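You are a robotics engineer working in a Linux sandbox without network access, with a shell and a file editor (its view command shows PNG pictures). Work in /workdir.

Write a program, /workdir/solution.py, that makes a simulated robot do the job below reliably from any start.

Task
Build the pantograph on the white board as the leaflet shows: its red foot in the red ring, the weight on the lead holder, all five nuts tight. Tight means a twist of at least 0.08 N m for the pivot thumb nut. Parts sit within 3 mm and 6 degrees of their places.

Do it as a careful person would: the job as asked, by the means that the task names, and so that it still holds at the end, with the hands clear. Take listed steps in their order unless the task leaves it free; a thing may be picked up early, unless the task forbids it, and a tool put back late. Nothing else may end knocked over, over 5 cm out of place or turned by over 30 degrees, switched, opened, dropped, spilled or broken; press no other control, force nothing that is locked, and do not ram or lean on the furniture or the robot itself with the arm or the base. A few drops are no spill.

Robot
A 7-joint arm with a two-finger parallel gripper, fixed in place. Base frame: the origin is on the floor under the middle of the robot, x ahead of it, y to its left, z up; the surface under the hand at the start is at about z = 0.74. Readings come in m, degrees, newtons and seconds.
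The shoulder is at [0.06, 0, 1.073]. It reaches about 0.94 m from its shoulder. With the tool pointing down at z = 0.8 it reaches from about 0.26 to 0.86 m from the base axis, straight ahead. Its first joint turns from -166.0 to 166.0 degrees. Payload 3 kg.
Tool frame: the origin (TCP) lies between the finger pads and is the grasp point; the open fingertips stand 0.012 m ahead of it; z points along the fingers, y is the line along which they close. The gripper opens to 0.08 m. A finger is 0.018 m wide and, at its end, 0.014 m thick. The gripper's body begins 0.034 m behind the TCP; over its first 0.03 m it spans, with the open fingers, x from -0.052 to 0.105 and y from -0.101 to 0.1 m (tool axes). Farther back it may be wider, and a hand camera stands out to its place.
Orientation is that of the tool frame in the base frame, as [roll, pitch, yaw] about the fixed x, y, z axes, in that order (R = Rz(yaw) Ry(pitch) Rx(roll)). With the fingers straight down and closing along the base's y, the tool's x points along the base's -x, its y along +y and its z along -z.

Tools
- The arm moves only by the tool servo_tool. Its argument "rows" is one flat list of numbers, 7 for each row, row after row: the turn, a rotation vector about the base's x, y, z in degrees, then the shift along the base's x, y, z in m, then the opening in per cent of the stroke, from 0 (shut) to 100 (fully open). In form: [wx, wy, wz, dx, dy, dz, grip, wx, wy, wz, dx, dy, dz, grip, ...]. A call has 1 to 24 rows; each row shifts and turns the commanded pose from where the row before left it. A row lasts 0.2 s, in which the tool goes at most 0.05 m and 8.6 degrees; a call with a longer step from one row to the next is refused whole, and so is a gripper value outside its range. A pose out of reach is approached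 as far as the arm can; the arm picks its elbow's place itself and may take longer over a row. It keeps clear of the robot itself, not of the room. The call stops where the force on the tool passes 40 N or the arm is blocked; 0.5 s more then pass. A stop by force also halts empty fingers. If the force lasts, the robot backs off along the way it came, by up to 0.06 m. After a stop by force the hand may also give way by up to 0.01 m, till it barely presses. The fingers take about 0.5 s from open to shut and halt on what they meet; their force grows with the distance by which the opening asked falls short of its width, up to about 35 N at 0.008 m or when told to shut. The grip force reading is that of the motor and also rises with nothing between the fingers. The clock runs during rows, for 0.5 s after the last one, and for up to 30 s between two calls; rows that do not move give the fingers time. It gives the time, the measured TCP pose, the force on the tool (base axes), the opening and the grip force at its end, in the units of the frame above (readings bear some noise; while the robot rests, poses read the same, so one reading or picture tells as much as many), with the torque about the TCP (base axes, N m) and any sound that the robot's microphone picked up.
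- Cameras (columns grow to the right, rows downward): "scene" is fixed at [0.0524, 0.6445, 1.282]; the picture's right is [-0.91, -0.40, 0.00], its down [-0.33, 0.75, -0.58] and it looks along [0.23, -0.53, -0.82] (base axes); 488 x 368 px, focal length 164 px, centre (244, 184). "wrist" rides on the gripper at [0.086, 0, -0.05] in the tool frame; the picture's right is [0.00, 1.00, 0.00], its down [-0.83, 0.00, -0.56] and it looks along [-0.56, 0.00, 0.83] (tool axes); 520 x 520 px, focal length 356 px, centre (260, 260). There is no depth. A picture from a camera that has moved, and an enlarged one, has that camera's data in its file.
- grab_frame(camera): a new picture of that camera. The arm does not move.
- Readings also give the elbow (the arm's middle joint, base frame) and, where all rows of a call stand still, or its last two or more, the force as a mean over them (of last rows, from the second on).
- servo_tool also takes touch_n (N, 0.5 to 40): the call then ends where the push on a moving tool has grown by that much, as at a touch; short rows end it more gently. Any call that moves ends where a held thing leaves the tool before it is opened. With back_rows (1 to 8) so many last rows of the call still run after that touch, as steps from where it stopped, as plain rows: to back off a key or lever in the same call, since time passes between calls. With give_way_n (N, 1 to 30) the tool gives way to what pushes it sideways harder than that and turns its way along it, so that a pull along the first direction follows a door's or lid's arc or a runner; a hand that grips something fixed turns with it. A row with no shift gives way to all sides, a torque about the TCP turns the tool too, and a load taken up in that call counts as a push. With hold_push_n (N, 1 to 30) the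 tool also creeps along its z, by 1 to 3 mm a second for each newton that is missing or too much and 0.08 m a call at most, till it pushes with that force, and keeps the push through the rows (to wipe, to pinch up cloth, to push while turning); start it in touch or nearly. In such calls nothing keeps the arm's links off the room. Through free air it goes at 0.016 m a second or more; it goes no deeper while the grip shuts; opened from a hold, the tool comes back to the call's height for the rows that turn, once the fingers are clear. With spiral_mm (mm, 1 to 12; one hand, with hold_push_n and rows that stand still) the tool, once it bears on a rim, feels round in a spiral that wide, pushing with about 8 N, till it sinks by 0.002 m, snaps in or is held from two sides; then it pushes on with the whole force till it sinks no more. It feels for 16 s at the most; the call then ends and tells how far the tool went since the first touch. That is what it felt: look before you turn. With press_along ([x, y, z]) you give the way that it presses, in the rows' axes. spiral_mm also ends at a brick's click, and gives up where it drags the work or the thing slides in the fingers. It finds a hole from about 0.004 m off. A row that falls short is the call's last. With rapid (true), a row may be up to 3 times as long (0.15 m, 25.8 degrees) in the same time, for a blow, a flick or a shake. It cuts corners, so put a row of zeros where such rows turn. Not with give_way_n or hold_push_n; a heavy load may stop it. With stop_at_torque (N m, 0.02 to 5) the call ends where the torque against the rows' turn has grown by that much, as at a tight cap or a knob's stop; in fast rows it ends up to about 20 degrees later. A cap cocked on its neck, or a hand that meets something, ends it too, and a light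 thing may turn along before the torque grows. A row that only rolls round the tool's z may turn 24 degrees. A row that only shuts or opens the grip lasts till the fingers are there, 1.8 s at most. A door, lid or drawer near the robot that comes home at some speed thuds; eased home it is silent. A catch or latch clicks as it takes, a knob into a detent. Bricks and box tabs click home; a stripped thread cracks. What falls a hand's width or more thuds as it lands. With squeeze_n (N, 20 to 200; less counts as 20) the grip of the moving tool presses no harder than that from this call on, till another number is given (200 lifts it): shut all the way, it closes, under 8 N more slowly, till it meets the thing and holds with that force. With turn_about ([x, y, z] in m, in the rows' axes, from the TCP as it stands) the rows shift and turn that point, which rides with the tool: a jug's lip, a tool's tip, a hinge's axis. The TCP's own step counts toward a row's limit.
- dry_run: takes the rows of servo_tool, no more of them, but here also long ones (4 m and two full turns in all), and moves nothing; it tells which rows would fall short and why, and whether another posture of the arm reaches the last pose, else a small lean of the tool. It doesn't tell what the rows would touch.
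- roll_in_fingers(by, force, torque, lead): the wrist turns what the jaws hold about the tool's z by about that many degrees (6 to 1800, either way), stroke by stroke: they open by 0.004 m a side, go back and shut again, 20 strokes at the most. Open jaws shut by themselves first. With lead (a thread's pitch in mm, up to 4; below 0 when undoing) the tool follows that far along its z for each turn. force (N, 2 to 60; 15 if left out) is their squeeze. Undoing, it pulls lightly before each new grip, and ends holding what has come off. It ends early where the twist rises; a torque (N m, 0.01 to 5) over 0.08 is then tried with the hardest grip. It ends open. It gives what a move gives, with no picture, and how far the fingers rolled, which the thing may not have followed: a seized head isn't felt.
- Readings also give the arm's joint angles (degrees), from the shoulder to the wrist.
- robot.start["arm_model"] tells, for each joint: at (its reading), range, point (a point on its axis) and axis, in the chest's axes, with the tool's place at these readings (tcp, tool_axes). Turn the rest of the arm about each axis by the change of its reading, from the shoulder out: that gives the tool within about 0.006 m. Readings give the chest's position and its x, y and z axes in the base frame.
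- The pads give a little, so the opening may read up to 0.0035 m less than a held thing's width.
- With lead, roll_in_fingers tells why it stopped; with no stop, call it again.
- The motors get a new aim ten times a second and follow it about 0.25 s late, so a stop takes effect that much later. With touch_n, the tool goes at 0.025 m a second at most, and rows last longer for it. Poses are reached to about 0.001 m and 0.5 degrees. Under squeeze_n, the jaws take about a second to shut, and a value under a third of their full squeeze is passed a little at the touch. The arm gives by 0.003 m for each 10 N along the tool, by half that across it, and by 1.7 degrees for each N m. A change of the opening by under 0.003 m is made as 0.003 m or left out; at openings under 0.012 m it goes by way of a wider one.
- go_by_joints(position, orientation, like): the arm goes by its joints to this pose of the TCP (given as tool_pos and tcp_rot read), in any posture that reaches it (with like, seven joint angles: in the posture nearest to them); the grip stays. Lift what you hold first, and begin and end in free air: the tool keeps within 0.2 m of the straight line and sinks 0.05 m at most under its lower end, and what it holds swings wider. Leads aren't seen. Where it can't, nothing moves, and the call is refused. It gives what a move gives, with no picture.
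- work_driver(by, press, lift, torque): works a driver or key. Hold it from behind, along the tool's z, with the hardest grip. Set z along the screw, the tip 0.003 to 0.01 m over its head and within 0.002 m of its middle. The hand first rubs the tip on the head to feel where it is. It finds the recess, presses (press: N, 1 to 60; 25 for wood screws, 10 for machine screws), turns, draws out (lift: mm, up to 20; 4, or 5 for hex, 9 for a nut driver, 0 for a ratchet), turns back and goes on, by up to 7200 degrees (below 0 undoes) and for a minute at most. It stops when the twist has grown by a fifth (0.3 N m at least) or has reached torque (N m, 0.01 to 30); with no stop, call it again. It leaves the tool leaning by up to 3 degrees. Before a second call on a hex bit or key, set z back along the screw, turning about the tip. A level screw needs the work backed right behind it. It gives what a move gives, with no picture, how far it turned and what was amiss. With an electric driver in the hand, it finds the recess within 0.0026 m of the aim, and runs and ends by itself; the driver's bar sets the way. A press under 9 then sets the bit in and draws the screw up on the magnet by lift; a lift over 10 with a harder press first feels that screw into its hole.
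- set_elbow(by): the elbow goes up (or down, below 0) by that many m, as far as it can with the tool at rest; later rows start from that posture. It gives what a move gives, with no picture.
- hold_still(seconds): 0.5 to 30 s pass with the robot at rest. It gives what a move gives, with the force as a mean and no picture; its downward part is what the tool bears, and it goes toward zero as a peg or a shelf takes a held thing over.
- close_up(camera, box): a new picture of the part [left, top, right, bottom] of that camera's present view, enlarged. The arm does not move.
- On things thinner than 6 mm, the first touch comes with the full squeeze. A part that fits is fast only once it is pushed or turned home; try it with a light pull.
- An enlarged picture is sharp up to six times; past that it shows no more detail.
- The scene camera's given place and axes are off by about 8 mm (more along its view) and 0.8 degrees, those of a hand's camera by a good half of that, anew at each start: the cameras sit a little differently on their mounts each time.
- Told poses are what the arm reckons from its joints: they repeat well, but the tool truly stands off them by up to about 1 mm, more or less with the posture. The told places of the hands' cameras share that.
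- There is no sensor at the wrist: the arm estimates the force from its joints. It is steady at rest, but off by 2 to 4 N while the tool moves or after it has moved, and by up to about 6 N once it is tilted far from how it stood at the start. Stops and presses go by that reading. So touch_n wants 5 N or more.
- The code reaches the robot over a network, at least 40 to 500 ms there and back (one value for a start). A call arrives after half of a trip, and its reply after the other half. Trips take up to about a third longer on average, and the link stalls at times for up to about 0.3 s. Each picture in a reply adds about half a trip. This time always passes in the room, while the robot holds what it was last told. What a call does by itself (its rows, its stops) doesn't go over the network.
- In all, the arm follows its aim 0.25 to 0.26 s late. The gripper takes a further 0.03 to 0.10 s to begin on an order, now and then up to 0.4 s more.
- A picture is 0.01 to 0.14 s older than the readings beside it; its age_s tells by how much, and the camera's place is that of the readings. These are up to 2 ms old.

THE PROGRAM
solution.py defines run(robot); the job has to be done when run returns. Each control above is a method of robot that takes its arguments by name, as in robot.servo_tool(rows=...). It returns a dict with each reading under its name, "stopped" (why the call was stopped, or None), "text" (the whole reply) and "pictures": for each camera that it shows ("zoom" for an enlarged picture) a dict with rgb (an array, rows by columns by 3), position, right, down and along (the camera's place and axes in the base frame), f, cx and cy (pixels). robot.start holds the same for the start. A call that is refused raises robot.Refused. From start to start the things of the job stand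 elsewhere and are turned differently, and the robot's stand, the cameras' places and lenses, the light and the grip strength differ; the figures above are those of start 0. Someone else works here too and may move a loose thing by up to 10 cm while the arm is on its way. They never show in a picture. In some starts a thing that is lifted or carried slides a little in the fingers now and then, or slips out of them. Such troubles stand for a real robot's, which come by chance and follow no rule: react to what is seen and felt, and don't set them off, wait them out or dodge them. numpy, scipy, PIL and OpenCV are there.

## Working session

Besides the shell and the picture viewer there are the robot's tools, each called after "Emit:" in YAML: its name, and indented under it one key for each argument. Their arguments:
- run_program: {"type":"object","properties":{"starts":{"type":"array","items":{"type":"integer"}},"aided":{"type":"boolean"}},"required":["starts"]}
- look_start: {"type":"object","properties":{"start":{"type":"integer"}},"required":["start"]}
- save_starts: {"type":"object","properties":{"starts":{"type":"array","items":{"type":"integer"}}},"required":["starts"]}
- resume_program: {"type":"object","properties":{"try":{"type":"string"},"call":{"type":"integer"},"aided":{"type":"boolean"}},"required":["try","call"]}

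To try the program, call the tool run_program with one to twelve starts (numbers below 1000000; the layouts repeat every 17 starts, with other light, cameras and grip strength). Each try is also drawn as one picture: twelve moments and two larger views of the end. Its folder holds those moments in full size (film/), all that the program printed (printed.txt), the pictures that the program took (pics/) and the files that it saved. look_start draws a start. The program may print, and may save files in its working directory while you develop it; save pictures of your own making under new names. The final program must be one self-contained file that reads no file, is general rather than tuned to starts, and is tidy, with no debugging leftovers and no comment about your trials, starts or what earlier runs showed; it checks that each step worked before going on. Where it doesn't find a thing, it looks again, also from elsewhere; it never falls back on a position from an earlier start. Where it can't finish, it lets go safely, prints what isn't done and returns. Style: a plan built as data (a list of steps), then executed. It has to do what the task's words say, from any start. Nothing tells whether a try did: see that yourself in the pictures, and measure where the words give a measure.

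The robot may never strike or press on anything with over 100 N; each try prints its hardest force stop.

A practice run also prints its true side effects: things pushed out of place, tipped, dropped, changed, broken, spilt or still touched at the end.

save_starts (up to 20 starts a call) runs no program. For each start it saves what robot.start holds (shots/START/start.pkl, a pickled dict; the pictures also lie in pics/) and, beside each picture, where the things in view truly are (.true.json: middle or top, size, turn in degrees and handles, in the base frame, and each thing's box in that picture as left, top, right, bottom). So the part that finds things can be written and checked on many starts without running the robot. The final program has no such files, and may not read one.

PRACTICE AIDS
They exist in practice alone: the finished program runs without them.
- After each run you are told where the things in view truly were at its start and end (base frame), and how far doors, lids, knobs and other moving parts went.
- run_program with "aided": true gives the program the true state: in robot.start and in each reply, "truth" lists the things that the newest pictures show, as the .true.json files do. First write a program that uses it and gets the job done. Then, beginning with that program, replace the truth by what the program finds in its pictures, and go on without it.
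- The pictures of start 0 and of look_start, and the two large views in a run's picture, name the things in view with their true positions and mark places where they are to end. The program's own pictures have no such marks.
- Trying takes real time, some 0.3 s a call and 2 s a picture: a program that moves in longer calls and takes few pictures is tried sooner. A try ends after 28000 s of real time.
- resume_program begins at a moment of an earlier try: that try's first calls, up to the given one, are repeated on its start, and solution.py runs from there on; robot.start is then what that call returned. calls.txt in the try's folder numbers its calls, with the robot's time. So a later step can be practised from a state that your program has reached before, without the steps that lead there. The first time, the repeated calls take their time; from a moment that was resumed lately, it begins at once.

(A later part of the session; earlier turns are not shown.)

```bash
cd /workdir && cat dev/src/i_work.py | head -420
```

```text
# ---------------------------------------------------------------------------------------------
# Moving, looking at parts and taking them
# ---------------------------------------------------------------------------------------------

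TRAY_ENDS = [(-320, 70), (-320, -90), (320, -90), (320, 70)]
FULL_SQUEEZE, LIGHT_SQUEEZE = 200, 25
WHOLE_KIT = [(-400, -130), (-400, 90), (-150, 50), (-150, -110), (150, -110), (150, 50), (400, 90), (400, -130)]


class Handler:
    """Handles one loose part at a time."""

    def __init__(self, robot):
        self.arm, self.bench = Arm(robot), Bench()
        self.held, self.hold, self.taken_from, self.taken_with = None, None, None, None
        self.pads_aside = 0.0

    # -- Moving ---------------------------------------------------------------------------------

    def clearance(self, tool, obstacles):
        free = room(tool, hand_boxes(self.arm.opening), obstacles).min()
        return min(free, room(tool @ self.hold, self.held.shape.boxes(), obstacles).min()) if self.held else free

    def check_hold(self, stopped=None):
        """Raises if the fingers have lost their part, which is then looked for under them."""
        if self.held and (abs(self.arm.width - self.held.shape.width) > 4.5 or "left" in (stopped or "")):
            part, self.held = self.held, None
            part.place = self.arm.tool @ self.hold
            part.place = raised(part.place, floor_at(part.middle) + part.shape.top / 2 - part.middle[2])
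            part.score = JUST_HANDLED
            raise Trouble(f"the {part.shape.name} is not in the fingers")

    def go(self, *targets, **options):
        """A move that has to arrive, with whatever is held."""
        stopped = self.arm.move(*targets, **options)
        self.check_hold(stopped)
        shift, twist = gap(self.arm.tool, targets[-1])
        if stopped or np.linalg.norm(shift) > 5 or np.linalg.norm(twist) > 3:
            raise Trouble(f"the hand did not get there: {stopped or 'out of reach'}")

    def rise(self, height, step=10.0):
        self.check_hold(self.arm.move(raised(self.arm.aim, height), step=step))

    def lower(self, tool, touch):
        """Goes down to the pose till it touches. Returns how far above the pose it ends."""
        stopped = self.arm.move(tool, step=3.0, touch_n=touch)
        self.check_hold(stopped)
        return self.arm.tool[2, 3] - tool[2, 3] if stopped else 0.0

    def travel(self, goal):
        """Goes up, across and down, no higher than it takes to clear everything."""
        start, obstacles = self.arm.aim, self.bench.obstacles(self.held)
        for lift in (0, 10, 20, 35, 55, 80, 120, 180, 260):
            level = min(start[2, 3], goal[2, 3]) + lift
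            first, last = (raised(tool, max(0.0, level - tool[2, 3])) for tool in (start, goal))
            straight = self.arm.between(first, last, 15.0, 4.0)
            bulges = np.sin(np.pi * np.arange(1, len(straight) + 1) / len(straight))
            for inward in (0, 60, 130, -60):
                way = [shifted(tool, -inward * bulge * towards(self.arm.outward(tool[:3, 3])))
                       for tool, bulge in zip(straight, bulges)]
                if all(self.arm.reaches(tool, 12) and self.clearance(tool, obstacles) > 10 for tool in [first] + way):
                    if first[2, 3] > start[2, 3] + 1:
                        self.go(first, step=25.0)
                    self.go(*way[::-2][::-1])
                    if last[2, 3] > goal[2, 3] + 1:
                        self.go(goal, step=15.0)
                    return
        raise Trouble("there is no free way for the hand")

    def look(self, point, distance, leans, avoid=(), border=None):
        """A picture of the point from the first viewpoint with room, turned well away from the headings to avoid."""
        arm, obstacles = self.arm, self.bench.obstacles()
        if arm.swivel > 80:
            self.travel(pose((0, -60, 300), hand_rotation(arm.outward((0, -60)))))
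            arm.untwist()
        headings = [arm.outward(point) + swing for swing in (0, 45, -45, 90, -85, 135, 180)]
        headings = [h for h in headings if all(abs(wrap(h - other)) > 50 for other in avoid)]
        headings.sort(key=lambda h: abs(arm.wrist_turn(pose(point, hand_rotation(h))) - arm.wrist_turn(arm.aim)))
        for farther in (0, 40, 90):
            for lean in leans:
                for heading in headings:
                    tool = arm.looking(point, distance + farther, heading, lean)
                    if arm.reaches(tool) and self.clearance(tool, obstacles) > 15:
                        self.travel(tool)
                        arm.lift_elbow()
                        return arm.photo() if border is None else arm.photo(point, border)
        raise Trouble("there is no viewpoint within reach")

    def standing_off(self, tool, offset, obstacles):
        """The pose shifted along its own axes, or as near to that as there is room and reach."""
        for share in (1.0, 0.5, 0.0):
            for lift in range(0, 61, 6):
                goal = raised(tool @ pose(np.multiply(offset, (share, share, 1))), lift)
                if self.arm.reaches(goal) and self.clearance(goal, obstacles) > 10:
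                    return goal
        return raised(tool, 45)

    def home_in(self, tool):
        """Goes to the pose, and once more if the arm misses it by more than it usually does."""
        for _ in range(3):
            self.go(tool, step=12.0)
            shift, twist = gap(self.arm.tool, tool)
            if np.linalg.norm(shift[:2]) < 0.7 and abs(twist[2]) < 0.35:
                break

    def get_clear(self):
        """Rises clear of everything; empty fingers open first."""
        if not self.held and self.arm.width < 60:
            self.arm.grip(max(self.arm.width + 6, 20.0))
        if self.arm.tool[2, 3] < 100:
            self.rise(110 - self.arm.tool[2, 3])

    # -- Finding --------------------------------------------------------------------------------

    def survey(self, centres):
        self.arm.grip(80.0)
        views = [self.look(np.array([*centre, TRAY_Z]), 330, (28, 18, 8, -4)) for centre in centres]
        if self.bench.tone is None:
            self.bench.tone = tray_tone(views)
        self.bench.take_stock(views)
        print("stock", [(p.shape.name, round(p.score, 1), *p.middle[:2].round().astype(int).tolist()) for p in self.bench.parts if not p.fitted], file=_log)  #DBG

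    def find(self, shape):
        """A loose part of this shape, measured from close by. Looks ever farther round where none is at hand."""
        last = self.bench.likeliest(shape)
        nearby = [last.middle[:2] + [0, y] for y in (-40, 40)] if last else TRAY_ENDS
        for centres in (None, nearby, WHOLE_KIT, TRAY_ENDS):
            if centres:
                self.survey(centres)
            for _ in range(len(self.bench.loose(shape)) + 1):
                part = self.bench.likeliest(shape)
                part = part and self.inspect(part)
                if part:
                    return part
        raise Trouble(f"no {shape.name} was found")

    def inspect(self, part):
        """Looks at the part from two sides. Returns it as it lies now, or None."""
        shape, bench = part.shape, self.bench
        self.arm.grip(80.0)
        size = np.ptp(shape.hull(), axis=0).max()
        above = self.look(part.middle, 170 + 0.5 * size, (30, 20, 10, 0, -10))
        bench.parts.remove(part)
        bench.take_stock([above], [s for s in STOCK if s is shape or not s.slabs])
        near = [p for p in bench.loose(shape) if np.linalg.norm((p.middle - part.middle)[:2]) < 130]
        if near:
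            part = min(near, key=lambda p: np.linalg.norm(p.middle - part.middle))
        else:
            bench.parts.append(part)
        yaw = bearing(part.place[:3, 0])
        avoid = [yaw, yaw + 180] if shape.slabs else [heading_of(above.tool)]
        views = [above, self.look(part.middle, 140 + 0.4 * size, (0, 12, -10, 24), avoid, 0.5 * size + 25)]
        for view in views:
            view.blockers = bench.in_front_of(part)
        if shape.slabs:
            part.place, fit = fit_bar(views, shape, part.middle, yaw, bench.tone)
        else:
            part.place, fit = fit_round(views, shape, part.place, bench.tone)
        report("inspect", part, fit, views)  #DBG
        if fit < (0.5 if near else 0.6) or bench.is_double(part):
            bench.dismiss(part)
            return None
        bench.confirm(part)
        return part

    # -- Taking and letting go ------------------------------------------------------------------

    def reach_for(self, part, grasp, opening):
        """Looks at the part once more, and lowers the open fingers round it."""
        arm, shape = self.arm, part.shape
        hold = inverse(grasp) @ part.place
        arm.grip(opening)
        self.travel(self.standing_off(grasp, (-50, 0, -70), self.bench.obstacles()))
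        arm.lift_elbow()
        view = arm.photo(apply(part.place, shape.hull(20.0)), 8)
        view.blockers = self.bench.in_front_of(part)
        place, fit = locate_near([view], shape, part.place, (4, 4, 0), [2, 2, 0.3, 0.2, 0.2, 1])
        report("before grasp", Part(shape, place), fit, [view], part.place)  #DBG
        if fit < 0.45:
            raise Trouble(f"the {shape.name} is no longer where it was")
        part.place = place
        grasp = above_floor(place @ inverse(hold) @ pose((0, -self.pads_aside, 0)), opening)
        self.travel(raised(grasp, 40 if shape is HOLDER else 25))
        self.home_in(raised(grasp, 14))
        if self.lower(grasp, 8) > 1.5:
            raise Trouble(f"the fingers met something beside the {shape.name}")

    def take(self, part, grasp, opening):
        self.reach_for(part, grasp, opening)
        self.arm.grip(0.0, squeeze_n=FULL_SQUEEZE)
        self.held, self.taken_from, self.taken_with = part, part.place, self.arm.tool
        self.hold = centred(part.shape, inverse(self.arm.tool) @ part.place)
        self.check_hold()
        self.rise(45 if part.shape is HOLDER else 18, 6.0)
        self.look_in_hand()
        if not part.shape.slabs:
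            self.pads_aside = float(np.clip(apply(self.hold, part.shape.middle)[1], -1, 1))

    def look_in_hand(self):
        """Measures how the part sits in the fingers. Returns by how many degrees it has turned there."""
        shape, before = self.held.shape, self.hold
        view = self.arm.photo(apply(self.arm.tool @ before, shape.hull(20.0)), 10)
        place, fit = locate_in_hand(view, shape, before)
        report("in hand", Part(shape, place), fit, [view], view.tool @ before)  #DBG
        if fit < 0.5:
            raise BadHold(f"the {shape.name} is not seen in the fingers")
        self.hold = squared(shape, inverse(view.tool) @ place)
        return angle_between(before[:3, 2], self.hold[:3, 2])

    def let_go(self):
        part, self.held = self.held, None
        part.place, part.score = self.arm.tool @ self.hold, JUST_HANDLED
        self.arm.grip(part.shape.width + 8)
        self.rise(45)

    def put_down(self, tool):
        self.travel(raised(tool, 45 if self.held.shape is HOLDER else 18))
        self.lower(tool, 6)
        self.let_go()

    def put_back(self):
        """Puts down what is held: a small part on a free spot, any other where it was taken."""
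        if not self.held:
            return
        shape, obstacles = self.held.shape, self.bench.obstacles(self.held)
        if shape in DISCS:
            spot = free_spot(self.arm, self.arm.tool[:3, 3], obstacles)
            options = set_downs(shape, spot, self.hold, self.arm.outward(spot))
        else:
            options = [(above_floor(raised(self.taken_from @ inverse(self.hold), 0.5), shape.width + 8), 0.0)]
        tool = best_of(self.arm, options, shape.width + 8, obstacles)[1]
        self.put_down(self.taken_with if tool is None else tool)

    def put_down_here(self):
        if self.held:
            self.lower(raised(self.arm.aim, TABLE_Z - self.arm.aim[2, 3]), 6)
            self.let_go()

    def restage(self, part):
        """Moves a round part to a free spot within easy reach, and turns it as near to upright as the hand can."""
        arm, obstacles = self.arm, self.bench.obstacles(part)
        spot = free_spot(arm, part.middle, obstacles)

        def endings(hold):
            return set_downs(part.shape, spot, hold, arm.outward(spot))

        grasp = choose_grasp(arm, part, grasps(part, LEANS), endings, obstacles)
        if grasp is None:
            self.bench.dismissed.append(part)
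            raise Trouble(f"the hand has no room to take the {part.shape.name}")
        self.take(part, *grasp)
        tool = best_of(arm, endings(self.hold), part.shape.width + 8, obstacles)[1]
        if tool is None:
            raise BadHold(f"the hand has no room to put the {part.shape.name} down")
        self.put_down(tool)


# ---------------------------------------------------------------------------------------------
# Fitting parts and checking the work
# ---------------------------------------------------------------------------------------------

THREAD_PITCH, TIGHT = 1.0, 0.15
STROKE_FROM, STROKE_TO = 190.0, -85.0


class Builder(Handler):
    """Fits the parts and keeps track of the steps that are done."""

    def __init__(self, robot):
        super().__init__(robot)
        self.placed, self.misses = {}, 0

    def fetch(self, step):
        """Returns a part for the step: held so that it can be fitted, or else found on its seat."""
        goal = raised(step.goal(), step.drop)
        for _ in range(6):
            part = self.find(step.shape)
            if step.shape is not NUT and step.carries(part):
                return part
            leans = LEANS if step.shape is not NUT else (0,) * (part.tilt < 5)
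            grasp = choose_grasp(self.arm, part, grasps(part, leans), lambda hold: placings(step.shape, goal, hold),
                                 self.bench.obstacles(part))
            if grasp:
                (self.reach_for if step.carries(part) else self.take)(part, *grasp)
                return part
            if step.shape.slabs or step.carries(part):
                break
            self.restage(part)
        raise Trouble(f"the {step.shape.name} cannot be taken as it lies")

    def seat_viewpoints(self, step, tool):
        """Two poses near this one from which the step's seats show past the fingers and the held part."""
        obstacles = self.bench.obstacles(self.held)
        if not step.shape.slabs:
            return [self.standing_off(tool, (x, 0, z - step.travel), obstacles) for x, z in ((-50, -45), (0, -22))]

        def merit(there):
            view = self.arm.foresee(there)
            view.blockers = [(step.shape, there @ self.hold)]
            places = [flat_pose(xy, 0) for xy in step.sites]
            shares = [len(visible_edges(view, step.seat, place)[0])
                      / len(step.seat.edges(apply(inverse(place), view.eye))[0]) for place in places]
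            return min(shares) + np.mean(shares) - np.linalg.norm(gap(tool, there)[0]) / 300

        return [max((self.standing_off(tool, (x, side * y, -45), obstacles) for x in (0, -30, 30) for y in (32, 46, 60)),
                    key=merit) for side in (1, -1)]

    def measure_seats(self, step, tool):
        """Where the step's seats truly are, seen from near the pose that the part goes on from."""
        views, found = [], []
        for viewpoint in self.seat_viewpoints(step, tool):
            self.travel(viewpoint)
            if not views:
                self.arm.lift_elbow()
            views.append(self.arm.photo([[*xy, step.seat.middle[2]] for xy in step.sites], 18))
            views[-1].blockers = [(step.shape, views[-1].tool @ self.hold)]
        for xy in step.sites:
            place, fit = locate_near(views, step.seat, flat_pose(xy, 0), (7, 7, 0), [4, 4, 0.4, 0.3, 0.3, 0.1])
            report("seat", Part(step.seat, place), fit, views, flat_pose(xy, 0))  #DBG
            found.append(apply(place, step.seat.middle)[:2])
            if fit < 0.4:
                raise Disturbed(f"the {step.seat.name} is not seen in its place")
        if len(found) == 2 and abs(np.linalg.norm(found[1] - found[0]) - PITCH) > 3:
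            raise Disturbed("the studs do not stand as far apart as the holes")
        return found

    def goal_for(self, step, seats):
        """The part's pose on these seats. The short pale bar is aimed so that the long dark one will span both studs."""
        if step.shape is not SHORT_PALE:
            return step.goal(seats)
        apex = next(apply(p.place, (2 * PITCH, 0, 0))[:2] for p in self.placed.values() if p.shape is LONG_PALE)
        spread = np.degrees(np.arccos(min(1.0, np.linalg.norm(apex - seats[0]) / 2 / PITCH)))
        return flat_pose(seats[0], step.height, bearing(apex - seats[0]) - spread)

    def put_on(self, step):
        """Lowers the held part onto its seats. Returns the pose that it is to end in."""
        shape, obstacles = step.shape, self.bench.obstacles(self.held)
        nominal = raised(step.goal(), step.enough / 2)
        options = placings(shape, nominal, self.hold)
        if shape is NUT:
            options = [(tool, abs(self.arm.wrist_turn(tool) - 130) / 30) for tool, _ in options]
        tool = best_of(self.arm, options, shape.width + 8, obstacles)[1]
        if tool is None:
            raise BadHold(f"the hand has no room to fit the {shape.name}")
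        turned = inverse(nominal) @ tool @ self.hold
        goal = self.goal_for(step, self.measure_seats(step, tool)) @ turned
        for _ in range(3):
            self.travel(raised(goal @ inverse(self.hold), step.travel + 12))
            if self.look_in_hand() < 3:
                break
        tool = shifted(goal @ inverse(self.hold), 1.2 * (self.misses > 1) * towards(137.5 * self.misses))
        if (angle_between(tool[:3, 2], -UP) > shape.most_lean + 0.5
                or room(raised(tool, step.enough / 2), hand_boxes(shape.width), obstacles).min() <= 0):
            raise BadHold(f"the {shape.name} has slid in the fingers")
        self.home_in(raised(tool, step.travel + 3))
        report_hover(self, goal)  #DBG
        short = step.drop + self.lower(raised(tool, step.drop), 6)
        print("lowered", round(short, 2), file=_log)  #DBG
        if short > step.enough or (shape.slabs and self.look_in_hand() > 1.5):
            self.misses += 1
            self.rise(step.travel + 12, 5.0)
            self.look_in_hand()
            raise Trouble(f"the {shape.name} did not go onto the {step.seat.name}")
        return goal

    def measure_seated(self, part, goal):
        """How far off its goal's height the part's first end or its middle is; endless if it is not seen there."""
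        shape = part.shape
        views = [self.arm.photo(apply(goal, shape.hull(20.0)), 10)]
        if shape.slabs or shape is HOLDER:
            self.arm.grip(80.0)
            avoid = [heading_of(views[0].tool)] * (shape is HOLDER)
            views.append(self.look(part.middle, 130 + np.ptp(shape.hull()[:, 0]) / 2.5, (30, 20, 10, 0)[len(avoid) * 3:],
                                   avoid, 0.5 * np.ptp(shape.hull(), axis=0).max() + 15))
        for view in views:
            view.blockers = self.bench.in_front_of(part)
        if shape.slabs:
            place, fit = locate_near(views, shape, goal, (3, 3, 3), [2, 2, 3, 0.5, 2, 1], (-1, 0, 1))
        else:
            place, fit = locate_near(views, shape, raised(goal, 2), (2.5, 2.5, 5), [1.2, 1.2, 4, 0.5, 0.5, 1])
        report("seated", Part(shape, place), fit, views, goal)  #DBG
        if fit < 0.45:
            return np.inf
        part.place = place
        heights = strays(shape, place, goal)[:, 2]
        return max(abs(heights[0]), abs(heights.mean()))

    def start_thread(self):
        """Turns the held nut about its own axis while it bears lightly on the stud."""
        arm, part = self.arm, self.held
        start, nut = arm.aim, (arm.aim @ self.hold)[:3, 3]
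        arm.follow([pose(nut - (0.6 + THREAD_PITCH * angle / 360) * UP, turn(-angle * UP)) @ pose(-nut) @ start
                    for angle in np.arange(0, arm.wrist_turn(start) - STROKE_TO, 7.5)], squeeze_n=LIGHT_SQUEEZE)
        self.check_hold()
        part.place, part.score, self.held = arm.tool @ self.hold, JUST_HANDLED, None

    def straddle(self, nut, home):
        """Opens, winds the wrist back and centres the fingers on the nut. Returns how far it stands over its home."""
        arm = self.arm
        arm.wind(STROKE_FROM, NUT.width + 11)
        height = self.measure_seated(nut, flat_pose(nut.middle, home))
        if height == np.inf:
            raise Disturbed("the nut is not seen on its stud")
        tool = pose([*nut.middle[:2], home + FINGERTIP + 3], hand_rotation(heading_of(arm.aim)))
        if np.linalg.norm(gap(arm.tool, tool)[0]) > 0.5 or angle_between(arm.tool[:3, 2], -UP) > 0.6:
            self.home_in(tool)
        return height

    def feel_twist(self):
        """Rolls on a little with the nut in the fingers. Returns the twist that opening them takes off the wrist."""
        arm = self.arm
        arm.wind(arm.wrist_turn(arm.aim) - 16, 0.0, step=4.0)
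        loaded = arm.reply["ft_torque"][2]
        arm.grip(NUT.width + 11)
        return loaded - arm.reply["ft_torque"][2]

    def tighten(self, nut, home):
        """Runs the nut down its stud till it is felt to be tight. One that stays high up is taken off again."""
        arm, twists = self.arm, []
        for stroke in range(22):
```

```bash
cd /workdir && sed -n 415,520p dev/src/i_work.py; cat dev/src/j_run.py
```

```text
        return loaded - arm.reply["ft_torque"][2]

    def tighten(self, nut, home):
        """Runs the nut down its stud till it is felt to be tight. One that stays high up is taken off again."""
        arm, twists = self.arm, []
        for stroke in range(22):
            height = self.straddle(nut, home)
            print("stroke", stroke, round(height, 2), np.round(twists, 2), file=_log)  #DBG
            firm = len(twists) >= 3 and np.mean(twists[-3:]) > TIGHT
            if firm and height < 2.4:
                return self.rise(45)
            if firm or (stroke > 12 and height > 2.4):
                break
            stopped = arm.wind(STROKE_TO, 0.0, 0.8, squeeze_n=LIGHT_SQUEEZE, stop_at_torque=TIGHT)
            if abs(arm.width - NUT.width) > 4.5 or "torque" not in (stopped or "torque"):
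                arm.grip(arm.width + 4)
                self.rise(30)
                raise Disturbed("the fingers lost the nut")
            twists = twists + [self.feel_twist()] if stopped or height < 1.4 else []
        for _ in range(3):
            arm.unscrew(THREAD_PITCH)
            if abs(arm.width - NUT.width) < 4.5:
                arm.opening = 0.0
                self.held, self.hold = nut, pose((0, 0, arm.tool[2, 3] - home - 4.5), hand_rotation(0))
                self.rise(18, 6.0)
                self.look_in_hand()
                break
        raise Disturbed("the nut did not run down its thread")

    def fit(self, step):
        part = self.held or self.fetch(step)
        goal = self.put_on(step) if self.held else step.goal([part.middle[:2]])
        if step.shape is NUT:
            if self.held:
                self.start_thread()
            self.tighten(part, step.height)
        elif self.held:
            self.let_go()
            if self.measure_seated(part, goal) > 2.8:
                raise Trouble(f"the {part.shape.name} is not seated")
        part.fitted, self.placed[step], self.misses = True, part, 0

    # -- Checking -------------------------------------------------------------------------------

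    def look_over(self):
        """Measures the fitted parts against the printed outline. Raises if one has left its place."""
        arm = self.arm
        arm.grip(80.0)
        whole = self.look(np.array([0.0, 0.0, 10.0]), 310, (30, 20, 10, 0), [0, 180])
        whole.blockers = [(part.shape, part.place) for part in self.placed.values()]
        before = arm.kit
        if not follow_board(arm, whole):
            raise Trouble("the board's outline is not seen")
        print("registered", (inverse(before) @ arm.kit)[:3, 3].round(2), file=_log)  #DBG
        covered = any(part.shape.colour == "dark" for part in self.placed.values())
        for step, part in list(self.placed.items()):
            shape = part.shape
            if shape is WASHER and covered:
                continue
            view = whole if shape.slabs else arm.photo(apply(part.place, shape.hull(20.0)), 12)
            view.blockers = [(p.shape, p.place) for p in self.placed.values() if p is not part]
            expected = raised(part.place, step.height - part.place[2, 3])
            place, fit = locate_near([view], shape, expected, (6, 6, 0), [4, 4, 0.3, 0.2, 0.2, 3],
                                     np.arange(-3, 3.1, 0.5) if shape.slabs else (0,))
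            report("review", Part(shape, place), fit, [view], step.goal())  #DBG
            if fit < 0.4:
                part.fitted, part.score = False, JUST_HANDLED
                del self.placed[step]
                raise Trouble(f"the {shape.name} is no longer in its place")
            part.place = place

    def square_up(self, part, goal):
        """Closes the fingers on a fitted bar where it ought to lie, which swings it there."""
        there = Part(part.shape, goal)
        grasp = choose_grasp(self.arm, there, squeezes(there), None, self.bench.obstacles(part))
        if grasp is None:
            raise Trouble(f"the hand has no room to set the {part.shape.name} straight")
        self.reach_for(part, *grasp)
        for opening in [*np.linspace(grasp[1], part.shape.width + 0.5, 6)[1:], grasp[1]]:
            self.arm.grip(opening)
        self.rise(45)

    def review(self, slack):
        """Sees that all is in place, and swings the bars onto their outline where the play lets them lie beside it."""
        for _ in range(5):
            self.look_over()
            aside = {step: np.abs(strays(step.shape, part.place, step.goal())[:, 1]).max()
                     for step, part in self.placed.items() if step.shape.slabs}
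            print("aside", np.round(list(aside.values()), 2), file=_log)  #DBG
            step = next((step for step in aside if aside[step] > slack), None)
            if step is None:
                return
            self.square_up(self.placed[step], step.goal())
            slack = min(slack + 0.3, 2.6)
        raise Trouble("the bars do not come to lie on their outline")


# ---------------------------------------------------------------------------------------------
# The plan
# ---------------------------------------------------------------------------------------------

@dataclass(frozen=True, eq=False)
class Fit:
    """A step that puts one part in its place."""
    name: str
    shape: Shape
    seat: Shape           # what the part goes onto
    sites: tuple          # where its one or two seats stand
    height: float         # of its underside once it is home
    travel: float         # how far it slides down its seats
    enough: float         # how near to home the hand has to bring it
    drop: float = 0.3     # how far above home it is let go
    yaw: float = 0.0      # where a bar with one seat points

    def goal(self, seats=None):
        """The part's pose on seats that stand at these places."""
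        seats = self.sites if seats is None else seats
        if len(seats) == 1:
            return flat_pose(seats[0], self.height, self.yaw)
        along = unit(seats[1] - seats[0])
        return flat_pose((seats[0] + seats[1] - PITCH * along) / 2, self.height, bearing(along))

    def carries(self, part):
        """Whether the part is on this step's seats; a nut may be anywhere on its thread."""
        off = np.abs(strays(self.shape, part.place, self.goal()))
        aside = [2, 4] if self.shape.slabs and len(self.sites) == 1 else 8 if self.shape is NUT else 5
        return ((np.linalg.norm(off[:, :2], axis=1) < aside).all()
                and off[:, 2].max() < (self.enough if self.shape is NUT else 2.8))

    def is_done(self, builder):
        return self in builder.placed

    def carry_out(self, builder):
        builder.fit(self)


@dataclass(eq=False)
class Check:
    """A step that looks the work over and sets the bars straight."""
    name: str
    slack: float          # how far a bar's end may lie beside its place
    passed: bool = False

    def is_done(self, builder):
        return self.passed

    def carry_out(self, builder):
        builder.review(self.slack)
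        self.passed = True


def make_plan():
    studs = {"left": LEFT, "top": APEX, "right": RIGHT, "red": RING}
    slant = bearing(APEX - POST)
    return [
        Fit("long pale bar on the post", LONG_PALE, POST_SEAT, (POST,), 8, 12, 8, yaw=slant),
        Fit("short pale bar with its red foot in the ring", SHORT_PALE, RING_SEAT, (RING,), 8, 4, 2.2, yaw=slant),
        *[Fit(f"washer on the {name} stud", WASHER, BARE_STUD, (xy,), 15, 16, 12, 5.0) for name, xy in studs.items()],
        Fit("long dark bar on the top and right studs", LONG_DARK, WASHER_STUD, (APEX, RIGHT), 19, 12, 8),
        Fit("short dark bar on the left and red studs", SHORT_DARK, WASHER_STUD, (LEFT, RING), 19, 12, 8),
        Fit("nut tight on the post", NUT, POST_TIP, (POST,), 15, 5, 6.5),
        *[Fit(f"nut tight on the {name} stud", NUT, STUD_TIP, (xy,), 26, 5, 6.5) for name, xy in studs.items()],
        Check("bars straight on their outline", 1.3),
        Fit("lead holder in the sleeve", HOLDER, SLEEVE, (LEAD,), 0, 37, 12, 1.0),
        Fit("weight on the lead holder", WEIGHT, HOLDER_TOP, (LEAD,), 57.5, 22.5, 14, 1.0),
        Check("everything in its place", 2.2),
    ]


ATTEMPTS = 10


def execute(builder, plan):
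    """Takes the first step that is not done, till none is left. After a trouble it first puts things in order."""
    failures, trouble = Counter(), None
    while step := next((step for step in plan if not step.is_done(builder)), None):
        if failures[step] == ATTEMPTS:
            raise Trouble(f"{ATTEMPTS} attempts failed")
        print("STEP", step.name, file=_log)  #DBG
        try:
            if trouble:
                builder.get_clear()
                stuck = isinstance(trouble, Disturbed) or failures[step] % 4 == 3
                if stuck or isinstance(trouble, BadHold):
                    builder.put_back()
                if stuck and builder.placed:
                    builder.review(1.5)
            step.carry_out(builder)
            trouble = None
        except (Trouble, ValueError, builder.arm.robot.Refused) as error:
            import traceback; isinstance(error, ValueError) and traceback.print_exc()  #DBG
            print(f"{step.name}: {error}")
            print("TROUBLE", error, file=_log)  #DBG
            trouble = error
            failures[step] += 1


def run(robot):
    builder, plan = Builder(robot), make_plan()
    spy(robot, builder)  #DBG
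    try:
        find_board(builder.arm)
        builder.survey(TRAY_ENDS)
        execute(builder, plan)
    except (Trouble, robot.Refused) as trouble:
        print("Giving up:", trouble)
    finally:
        for step in plan:
            if not step.is_done(builder):
                print("Not done:", step.name)
                break  #DBG
        for action in (builder.put_back, builder.put_down_here, builder.get_clear):
            with suppress(Trouble, robot.Refused):
                action()
```

```bash
cd /workdir && cat dev/src/h_plan.py dev/src/g_bench.py
```

```text
# ---------------------------------------------------------------------------------------------
# Choosing where the hand goes
# ---------------------------------------------------------------------------------------------

FLOOR_GAP = 1.3
LEANS = (0, 12, -12, 22, -20, 32, -27, 42, 50)


def crowding(arm, tool, opening, obstacles):
    """The cost of a pose: endless where the hand cannot go, small where it has room."""
    if not arm.reaches(tool):
        return np.inf
    free = room(tool, hand_boxes(opening), obstacles)
    if free[:4].min() < 0.4 or free[4:].min() < 3:
        return np.inf
    lean = angle_between(tool[:3, 2], -UP)
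    return (np.exp(-free[:4] / 2.5).sum() + np.exp(-free[4:] / 6).sum() + lean / 60
            + (abs(arm.wrist_turn(tool) - 45) / 150) ** 4)


def above_floor(tool, opening):
    """The pose, lifted if the fingertips would not clear the floor."""
    tips = apply(tool, corners_of(hand_boxes(opening)[:4])).reshape(-1, 3)
    return raised(tool, max(0.0, FLOOR_GAP - (tips[:, 2] - floor_at(tips)).min()))


def grasps(part, leans):
    """Poses and openings with which the hand could take the part."""
    shape, axis = part.shape, part.place[:3, 2]
    if shape.slabs:
        holds = [(side * part.place[:3, 1], apply(part.place, (PITCH / 2 + side * offset, 0, BAR_THICK / 2)), cost)
                 for side in (-1, 1) for offset, cost in ((18, 0), (12, 0.2), (24, 0.3), (0, 0.6), (36, 0.8))]
    else:
        level = unit(np.cross(axis, UP)) if 1 < part.tilt < 179 else unit(np.cross(axis, (1, 0, 0)))
        closings = [turn(angle * axis) @ level for angle in range(0, 360, 15)]
        holds = [(closing, part.middle, 3 * abs(closing[2])) for closing in closings if abs(closing[2]) < 0.3]
    for closing, point, cost in holds:
        down = -axis if shape.slabs else unit(closing[2] * closing - UP)
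        for lean in leans:
            along = turn(lean * closing) @ down
            tool = pose(point + shape.grip * UP, np.array([np.cross(closing, along), closing, along]).T)
            for spare, tight in ((13, 0), (7, 0.4)):
                lifted = above_floor(tool, shape.width + spare)
                x, _, z = apply(inverse(lifted), point)
                if abs(x) < 8 and z < 11.6:
                    yield lifted, shape.width + spare, cost + tight + 0.15 * (lifted[2, 3] - tool[2, 3])


def squeezes(bar):
    """Poses and openings with which the hand could swing a fitted bar, the farther from its pivot the better."""
    for share in (0.75, 0.65, 0.3):
        point = apply(bar.place, (2 * share * bar.shape.middle[0], 0, BAR_THICK / 2 + bar.shape.grip))
        for swing in (0, 180):
            for lean in LEANS[:5]:
                tool = pose(point, hand_rotation(bearing(bar.place[:3, 0]) + swing, lean))
                yield above_floor(tool, 42), 42, 3 * (1 - share)


def placings(shape, goal, hold):
    """Tool poses that put the held part at the goal, turned any way that its shape allows."""
    if shape.slabs:
        turns = [np.eye(4)] + [flat_pose((PITCH, 0), 0, 180)] * (shape is SHORT_DARK)
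    elif angle_between(hold[:3, 2], -UP) > shape.most_lean:
        turns = []
    else:
        turns = [flat_pose((0, 0), 0, angle) for angle in range(0, 360, 15)]
    return [(goal @ change @ inverse(hold), 0.0) for change in turns]


def set_downs(shape, spot, hold, heading):
    """Tool poses that put the held part down on the spot, and the cost of the tilt that each leaves it with."""
    level = np.degrees(np.arctan2(hold[0, 2], -hold[2, 2]))
    for lean in {float(np.clip(level, low, high)) for low, high in ((-28, 50), (-22, 44), (-12, 36))}:
        for swing in (0, 45, -45, 90, 135, 180):
            tool = pose(rotation=hand_rotation(heading + swing, lean))
            place = tool @ hold
            offset = np.array([*spot, float(floor_at(spot)) + 0.3]) - apply(place, shape.middle) * [1, 1, 0]
            tool = shifted(tool, offset - apply(place, shape.hull())[:, 2].min() * UP)
            tilt = angle_between(place[:3, 2], UP)
            yield above_floor(tool, shape.width + 10), min(tilt, 20) / 6 + tilt / 25


def best_of(arm, options, opening, obstacles):
    """The cost and the pose of the best among pairs of a pose and its own cost."""
    best = (np.inf, None)
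    for tool, cost in sorted(options, key=lambda option: option[1]):
        if cost >= best[0]:
            break
        best = min(best, (cost + crowding(arm, tool, opening, obstacles), tool), key=lambda option: option[0])
    return best


def choose_grasp(arm, part, options, endings, obstacles):
    """The grasp that does best, together with one of the endings that it allows if there are any, or None."""
    takes = [(cost + crowding(arm, tool, opening, obstacles), tool, opening) for tool, opening, cost in options]
    best, chosen = np.inf, None
    for cost, tool, opening in sorted(takes, key=lambda take: take[0]):
        if cost >= best - 0.3:
            break
        if endings:
            cost += best_of(arm, endings(inverse(tool) @ part.place), part.shape.width + 8, obstacles)[0]
        if cost < best:
            best, chosen = cost, (tool, opening)
    return chosen


def free_spot(arm, near, obstacles):
    """A place on the tray with room all round, in easy reach."""
    spots = np.concatenate([plane_grid((x, 0), (90, 130), TRAY_Z, 10).reshape(-1, 3) for x in (-315, 315)])
    raised_points = obstacles[obstacles[:, 2] > TRAY_Z + 1]

    def merit(spot):
        free = np.linalg.norm(raised_points[:, :2] - spot[:2], axis=1).min()
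        far = np.linalg.norm(apply(arm.kit, spot)[:2] - SHOULDER[:2])
        return min(free, 70) - 0.03 * np.linalg.norm(spot - near) - 0.4 * max(0, far - 640, 420 - far)

    return max(spots, key=merit)[:2]


def centred(shape, hold):
    """The hold once the pads have centred the part; a round part's y axis is laid along their line."""
    across = np.array([0.0, np.sign(hold[1, 1]) if shape.slabs else 1.0, 0.0])
    axis = unit(hold[:3, 2] * [1, 0, 1])
    rotation = np.array([np.cross(across, axis), across, axis]).T
    point = apply(inverse(hold), (0, 0, 0)) * [1, 0, 0] if shape.slabs else np.array(shape.middle, float)
    return squared(shape, pose(apply(hold, point) * [1, 0, 1] - rotation @ point, rotation))


def squared(shape, hold):
    """The hold, with a flat round part that is all but square to the fingers taken as just so."""
    if shape in DISCS and angle_between(hold[:3, 2], -UP) < 3:
        return pose(hold[:3, 3], hand_rotation(0))
    return hold


# ---------------------------------------------------------------------------------------------
# What lies where, and how much room it leaves
# ---------------------------------------------------------------------------------------------

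STOCK = {LONG_DARK: 1, LONG_PALE: 1, SHORT_DARK: 1, SHORT_PALE: 1, HOLDER: 1, WEIGHT: 1, WASHER: 4, NUT: 5}
JUST_HANDLED, GOOD_FIT = 3.0, 0.62
LEAST_SCORE = {"pale": 0.6, "dark": 0.6, "blue": 0.3, "grey": 0.7, "black": 0.7, "brass": 0.5}

# How a bar may lie: its rolls and pitches, the range along the line of sight, and the doubt about its roll.
BAR_POSTURES = [((0,), (-4, 0, 4), 22, 1), ((-20, 0, 20), range(-21, 22, 3), 40, 10),
                ((-76, -62, -42, 42, 62, 76, 90), range(-12, 13, 3), 40, 10)]

# What is fixed to the kit's tray and board: middle, half size and top.
STAND = np.array([-315.0, 110.0])
PEGS = [np.array([-385.0, y]) for y in (-105, -45, 15, 75)]
PEG_SHOULDER = -2.0
FIXTURES = [((-250, -95), (20, 5), -2), ((250, -80), (20, 5), 11), ((250, 75), (20, 5), 11),
            ((315, -25), (20, 5), 2), ((315, -95), (20, 5), 2), ((-201, 0), (6, 18), 0), ((201, 0), (6, 18), 0),
            (STAND, (12, 12), 23), (POST, (9, 9), 8), (POST, (2.5, 2.5), 20), (RING, (8, 8), 4),
            *[(peg, (3, 3), 3) for peg in PEGS]]
WRIST_BOXES = [((-27, -101, -100), (27, 101, -34)), ((-52, -22, -100), (0, 22, -46)),
               ((0, -25, -100), (112, 25, -47)), ((-55, -55, -260), (55, 55, -100))]


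def hand_boxes(opening):
    half = opening / 2
    fingers = [((-wide, half + inner, top), (wide, half + outer, tip)) for inner, outer, wide, top, tip in FINGER_BOXES]
    others = [((low[0], -high[1], low[2]), (high[0], -low[1], high[2])) for low, high in fingers]
    return np.array(fingers + others + WRIST_BOXES, float)


def corners_of(boxes):
    picks = np.array([[i, j, k] for i in (0, 1) for j in (0, 1) for k in (0, 1)], bool)
    return np.where(picks, boxes[:, None, 1], boxes[:, None, 0])


def fixed_points():
    points = [box_points((x - a, y - b, TRAY_Z), (x + a, y + b, top), 4.0) for (x, y), (a, b), top in FIXTURES]
    for (a, b), z in ((BOARD_HALF, 0.0), (TRAY_HALF, TRAY_Z)):
        points += [np.linspace((s * a, -b, z), (s * a, b, z), 60) for s in (-1, 1)]
        points += [np.linspace((-a, s * b, z), (a, s * b, z), 150) for s in (-1, 1)]
    return np.concatenate(points)


def room_behind(points):
    """Distance to the space behind the tray, which is left to the leaflet and whatever else lies there."""
    x, y, z = np.moveaxis(points, -1, 0)
    leaflet = np.max([0.9 * (176 + 0.5 * (z - TABLE_Z) - y), z - 260, x - 290, -380 - x], 0)
    return np.minimum(leaflet, np.maximum(174 - y, z - 25))


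def room(frame, boxes, obstacles):
    """For each box that rides on the frame, its distance to the floor or the nearest obstacle."""
    corners = apply(frame, corners_of(boxes))
    free = np.minimum(corners[..., 2] - floor_at(corners), room_behind(corners)).min(1)
    local = apply(inverse(frame), obstacles)
    local = local[((local > boxes[:, 0].min(0) - 30) & (local < boxes[:, 1].max(0) + 30)).all(1)]
    outside = np.maximum(np.maximum(boxes[:, None, 0] - local, local - boxes[:, None, 1]), 0)
    return np.minimum(free, np.sqrt((outside ** 2).sum(-1).min(1, initial=900.0)))


@dataclass(eq=False)
class Part:
    shape: Shape
    place: np.ndarray
    score: float = 1.0
    fitted: bool = False

    @property
    def middle(self):
        return apply(self.place, self.shape.middle)

    @property
    def tilt(self):
        return angle_between(self.place[:3, 2], UP)

    def covers(self, point, margin):
        """Whether the point lies over or under the part."""
        outline = apply(self.place, self.shape.hull())
        return np.linalg.norm(outline[:, :2] - point[:2], axis=1).min() < margin


def strays(shape, place, goal):
    """How far the part's two ends lie from where the goal has them, along the goal's axes."""
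    ends = np.outer((0, 2), shape.middle)
    local = apply(inverse(goal) @ place, ends)
    if shape is SHORT_DARK:
        local[:, :2] = local[np.argsort(local[:, 0]), :2]
    return local - ends


def resting_height(shape, xy):
    """Height of a round part's underside where it stands upright."""
    if shape is WASHER and min(np.linalg.norm(xy - peg) for peg in PEGS) < 4:
        return PEG_SHOULDER
    return float(floor_at(xy))


def sinking(shape, place):
    """The cost of a pose that reaches under the floor."""
    outside = apply(place, shape.hull())
    return float(np.clip(0.1 * ((floor_at(outside) - outside[:, 2]).max() - 1.5), 0, 0.25))


def marks_seen(views, shape, place, tone):
    return sum(colour_at(views, apply(place, ring(x, radius, z)), colour, tone)
               for x, radius, z, colour in shape.marks) / max(len(shape.marks), 1)


def fit_bar(views, shape, middle, yaw, tone, stages=3):
    """The pose of a bar that lies about there, and its agreement with the views: level, aslant or on its side."""
    fits = []
    for rolls, pitches, along, free in BAR_POSTURES[:stages]:
        doubt = [8, 8, 8, free, 3, 3]
        guesses = [posed(shape, middle, turn([0, 0, yaw]) @ turn([0, pitch, 0]) @ turn([roll, 0, 0]))
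                   for roll in rolls for pitch in pitches]
        first = locate(views, shape, guesses, 5, along, doubt, step=2.0, tries=2 + len(rolls))[0]
        for flip in ((0, 0, 0), (0, 0, 180), (180, 0, 0), (0, 180, 0)):
            place = moved(first, np.array(shape.middle), np.r_[0, 0, 0, flip])
            if place[2, 2] < (0 if shape is SHORT_DARK else -0.7):
                continue
            offsets = np.outer(np.arange(-60.0, 60.1), place[:3, 0])
            scores = sum(edge_scores(view, shape, place, offsets, 1.0) for view in views)
            for _, _, index in peaks(scores[None] + 1.0, 0.0, 4, 2):
                there = refine(views, shape, shifted(place, offsets[index]), doubt, (2.5, 1.6, 1.0, 0.6, 0.4))
                score = agreement(views, shape, there)
                merit = score + 0.5 * marks_seen(views, shape, there, tone) - 0.004 * free - sinking(shape, there)
                fits.append((merit, score, there))
        _, score, place = max(fits, key=lambda fit: fit[0])
        if score > GOOD_FIT:
            break
    return place, score


def lying_holders(view, middle, tone):
    """Poses of the holder lying along whatever is blue about there, either way round."""
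    grid = plane_grid(middle, (70, 70), floor_at(middle) + HOLDER.width / 2, 1.0)
    blue = grid[(likeness(sample(view.log, view.project(grid)), "blue", tone) > 0.3) & view.sees(grid)]
    if len(blue) < 100:
        return []
    centre = np.median(blue, axis=0)
    along = np.linalg.eigh(np.cov(blue.T))[1][:, -1]
    axes = [turn(swing * UP) @ unit(side * along + slope * UP)
            for side in (-1, 1) for swing in (-6, 0, 6) for slope in (-0.3, -0.15, 0, 0.15, 0.3)]
    return [pose(centre - shift * axis, upright(axis)) for axis in axes for shift in (26, 38)]


def fit_round(views, shape, guess, tone):
    """The pose of a round part that lies about there, any way up, and its agreement with the views."""
    middle, fits = apply(guess, shape.middle), []

    def pointing(axes):
        return [posed(shape, middle, upright(axis)) for axis in axes]

    slanting = pointing(axis for axis in all_directions(150) if shape in (NUT, HOLDER) or axis[2] > -0.1)
    lying = lying_holders(views[0], middle, tone) if shape is HOLDER else []
    for guesses, along, free in ((pointing([UP]), 16, 5), (pointing([-UP] * (shape is NUT)), 16, 5),
                                 (lying, 20, 10), (slanting, 36, 20)):
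        if guesses and (len(guesses) == 1 or max(fit for fit, _ in fits) < 0.75):
            place, fit = locate(views, shape, guesses, 8, along, [5, 5, 5, free, free, 1], tries=6)
            fits.append((fit - sinking(shape, place) - 0.06 * (free > 10), place))
    fit, place = max(fits, key=lambda entry: entry[0])
    middle, axis = apply(place, shape.middle), place[:3, 2]
    if shape in (WASHER, WEIGHT) and axis[2] < 0:
        axis = -axis
    if abs(axis[2]) > np.cos(np.radians(12)) and shape is not HOLDER:
        axis = np.sign(axis[2]) * UP
    place = posed(shape, middle, upright(axis))
    rest = resting_height(shape, middle[:2])
    if axis[2] == 1 and abs(place[2, 3] - rest) < 3:
        place = refine(views, shape, flat_pose(middle, rest), [2, 2, 0.01, 0.01, 0.01, 0.01])
    return place, fit


class Bench:
    """The parts as last seen."""

    def __init__(self):
        self.parts, self.dismissed, self.tone, self.fixed = [], [], None, fixed_points()

    def loose(self, shape):
        return [part for part in self.parts if part.shape is shape and not part.fitted]

    def likeliest(self, shape):
        def merit(part):
            return part.score - sum(other.shape is shape and np.linalg.norm(other.middle - part.middle) < 15
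                                    for other in self.dismissed)

        return max(self.loose(shape), key=merit, default=None)

    def dismiss(self, part):
        self.parts = [other for other in self.parts if other is not part]
        self.dismissed.append(part)

    def is_double(self, part):
        """Whether what was taken for a loose part is one that has been fitted."""
        return any(p.fitted and np.linalg.norm(p.middle - part.middle) < 6 for p in self.parts if p.shape is part.shape)

    def confirm(self, part):
        """Drops what was taken for another part in the same place."""
        self.parts = [other for other in self.parts if other is part or other.fitted or other.shape.slabs
                      or part.shape.slabs or np.linalg.norm((other.middle - part.middle)[:2]) > 11]

    def obstacles(self, without=None):
        return np.concatenate([self.fixed] + [apply(p.place, p.shape.hull()) for p in self.parts if p is not without])

    def in_front_of(self, part):
        """The shapes and poses of the parts that may hide some of this one."""
        return [(p.shape, p.place) for p in self.parts if p is not part and (p.fitted or p.shape.slabs or p.shape is HOLDER)
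                and np.linalg.norm(p.middle - part.middle) < 250]

    def explained(self, views, shape, score, middle, yaw):
        """Whether something known accounts for what was spotted there."""
        if shape.slabs:
            return any(p.shape.slabs and p.shape.colour == shape.colour
                       and sum(p.covers(middle + s * towards(yaw), 5) for s in (-45, -15, 15, 45)) > 2 for p in self.parts)
        known = [(p.shape, p.place) for p in self.parts
                 if not p.shape.slabs and (p.fitted or p.shape is shape or p.score > score + 0.3)]
        known += [(SLEEVE, p.place @ pose((2 * PITCH, 0, -19))) for p in self.parts if p.shape is LONG_DARK]
        eye = max((view.eye for view in views), key=lambda eye: unit(eye - middle)[2])
        return room_behind(middle) < -5 or any(
            other.hides(apply(inverse(place), eye), apply(inverse(place), [middle + 0.1 * (middle - eye)]), -1.0)[0]
            for other, place in known + [(POST_SEAT, flat_pose(POST, 0))])

    def note_bar(self, views, shape):
        """Notes the bar where it fits the views best. It is taken to lie aslant only if it fits nowhere level."""
        spots = [(middle - BAR_THICK / 2 * UP, yaw) for score, middle, yaw in spot_bar(views, shape, self.tone)
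                 if score > LEAST_SCORE[shape.colour] and not self.explained(views, shape, score, middle, yaw)]
        best = Part(shape, None, 0.45)
        for stages in (1, len(BAR_POSTURES)):
            for middle, yaw in spots[:3]:
                if best.score < GOOD_FIT:
                    best = max(best, Part(shape, *fit_bar(views, shape, middle, yaw, self.tone, stages)),
                               key=lambda part: part.score)
        if best.place is not None:
            self.parts = [p for p in self.parts if p.shape is not shape] + [best]

    def take_stock(self, views, shapes=tuple(STOCK)):
        """Forgets the loose parts of these shapes that the views should show, and notes those that they do."""
        self.parts = [p for p in self.parts if p.fitted or p.shape not in shapes
                      or not any(view.sees(apply(p.place, p.shape.hull(20.0)), 12).all() for view in views)]
        shapes = [s for s in shapes if sum(p.fitted and p.shape is s for p in self.parts) < STOCK[s]]
        for shape in (s for s in shapes if s.slabs):
            self.note_bar(views, shape)
        spotted = [(*spot, shape) for shape in shapes if not shape.slabs for spot in spot_round(views, shape, self.tone)]
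        if HOLDER in shapes:
            spotted.append((LEAST_SCORE["blue"], np.array([*STAND, TRAY_Z + HOLDER.top]), 0.0, HOLDER))
        for score, middle, yaw, shape in sorted(spotted, key=lambda spot: -spot[0]):
            if score >= LEAST_SCORE[shape.colour] and not self.explained(views, shape, score, middle, yaw):
                self.parts.append(Part(shape, flat_pose(middle, resting_height(shape, middle[:2])), score))
```

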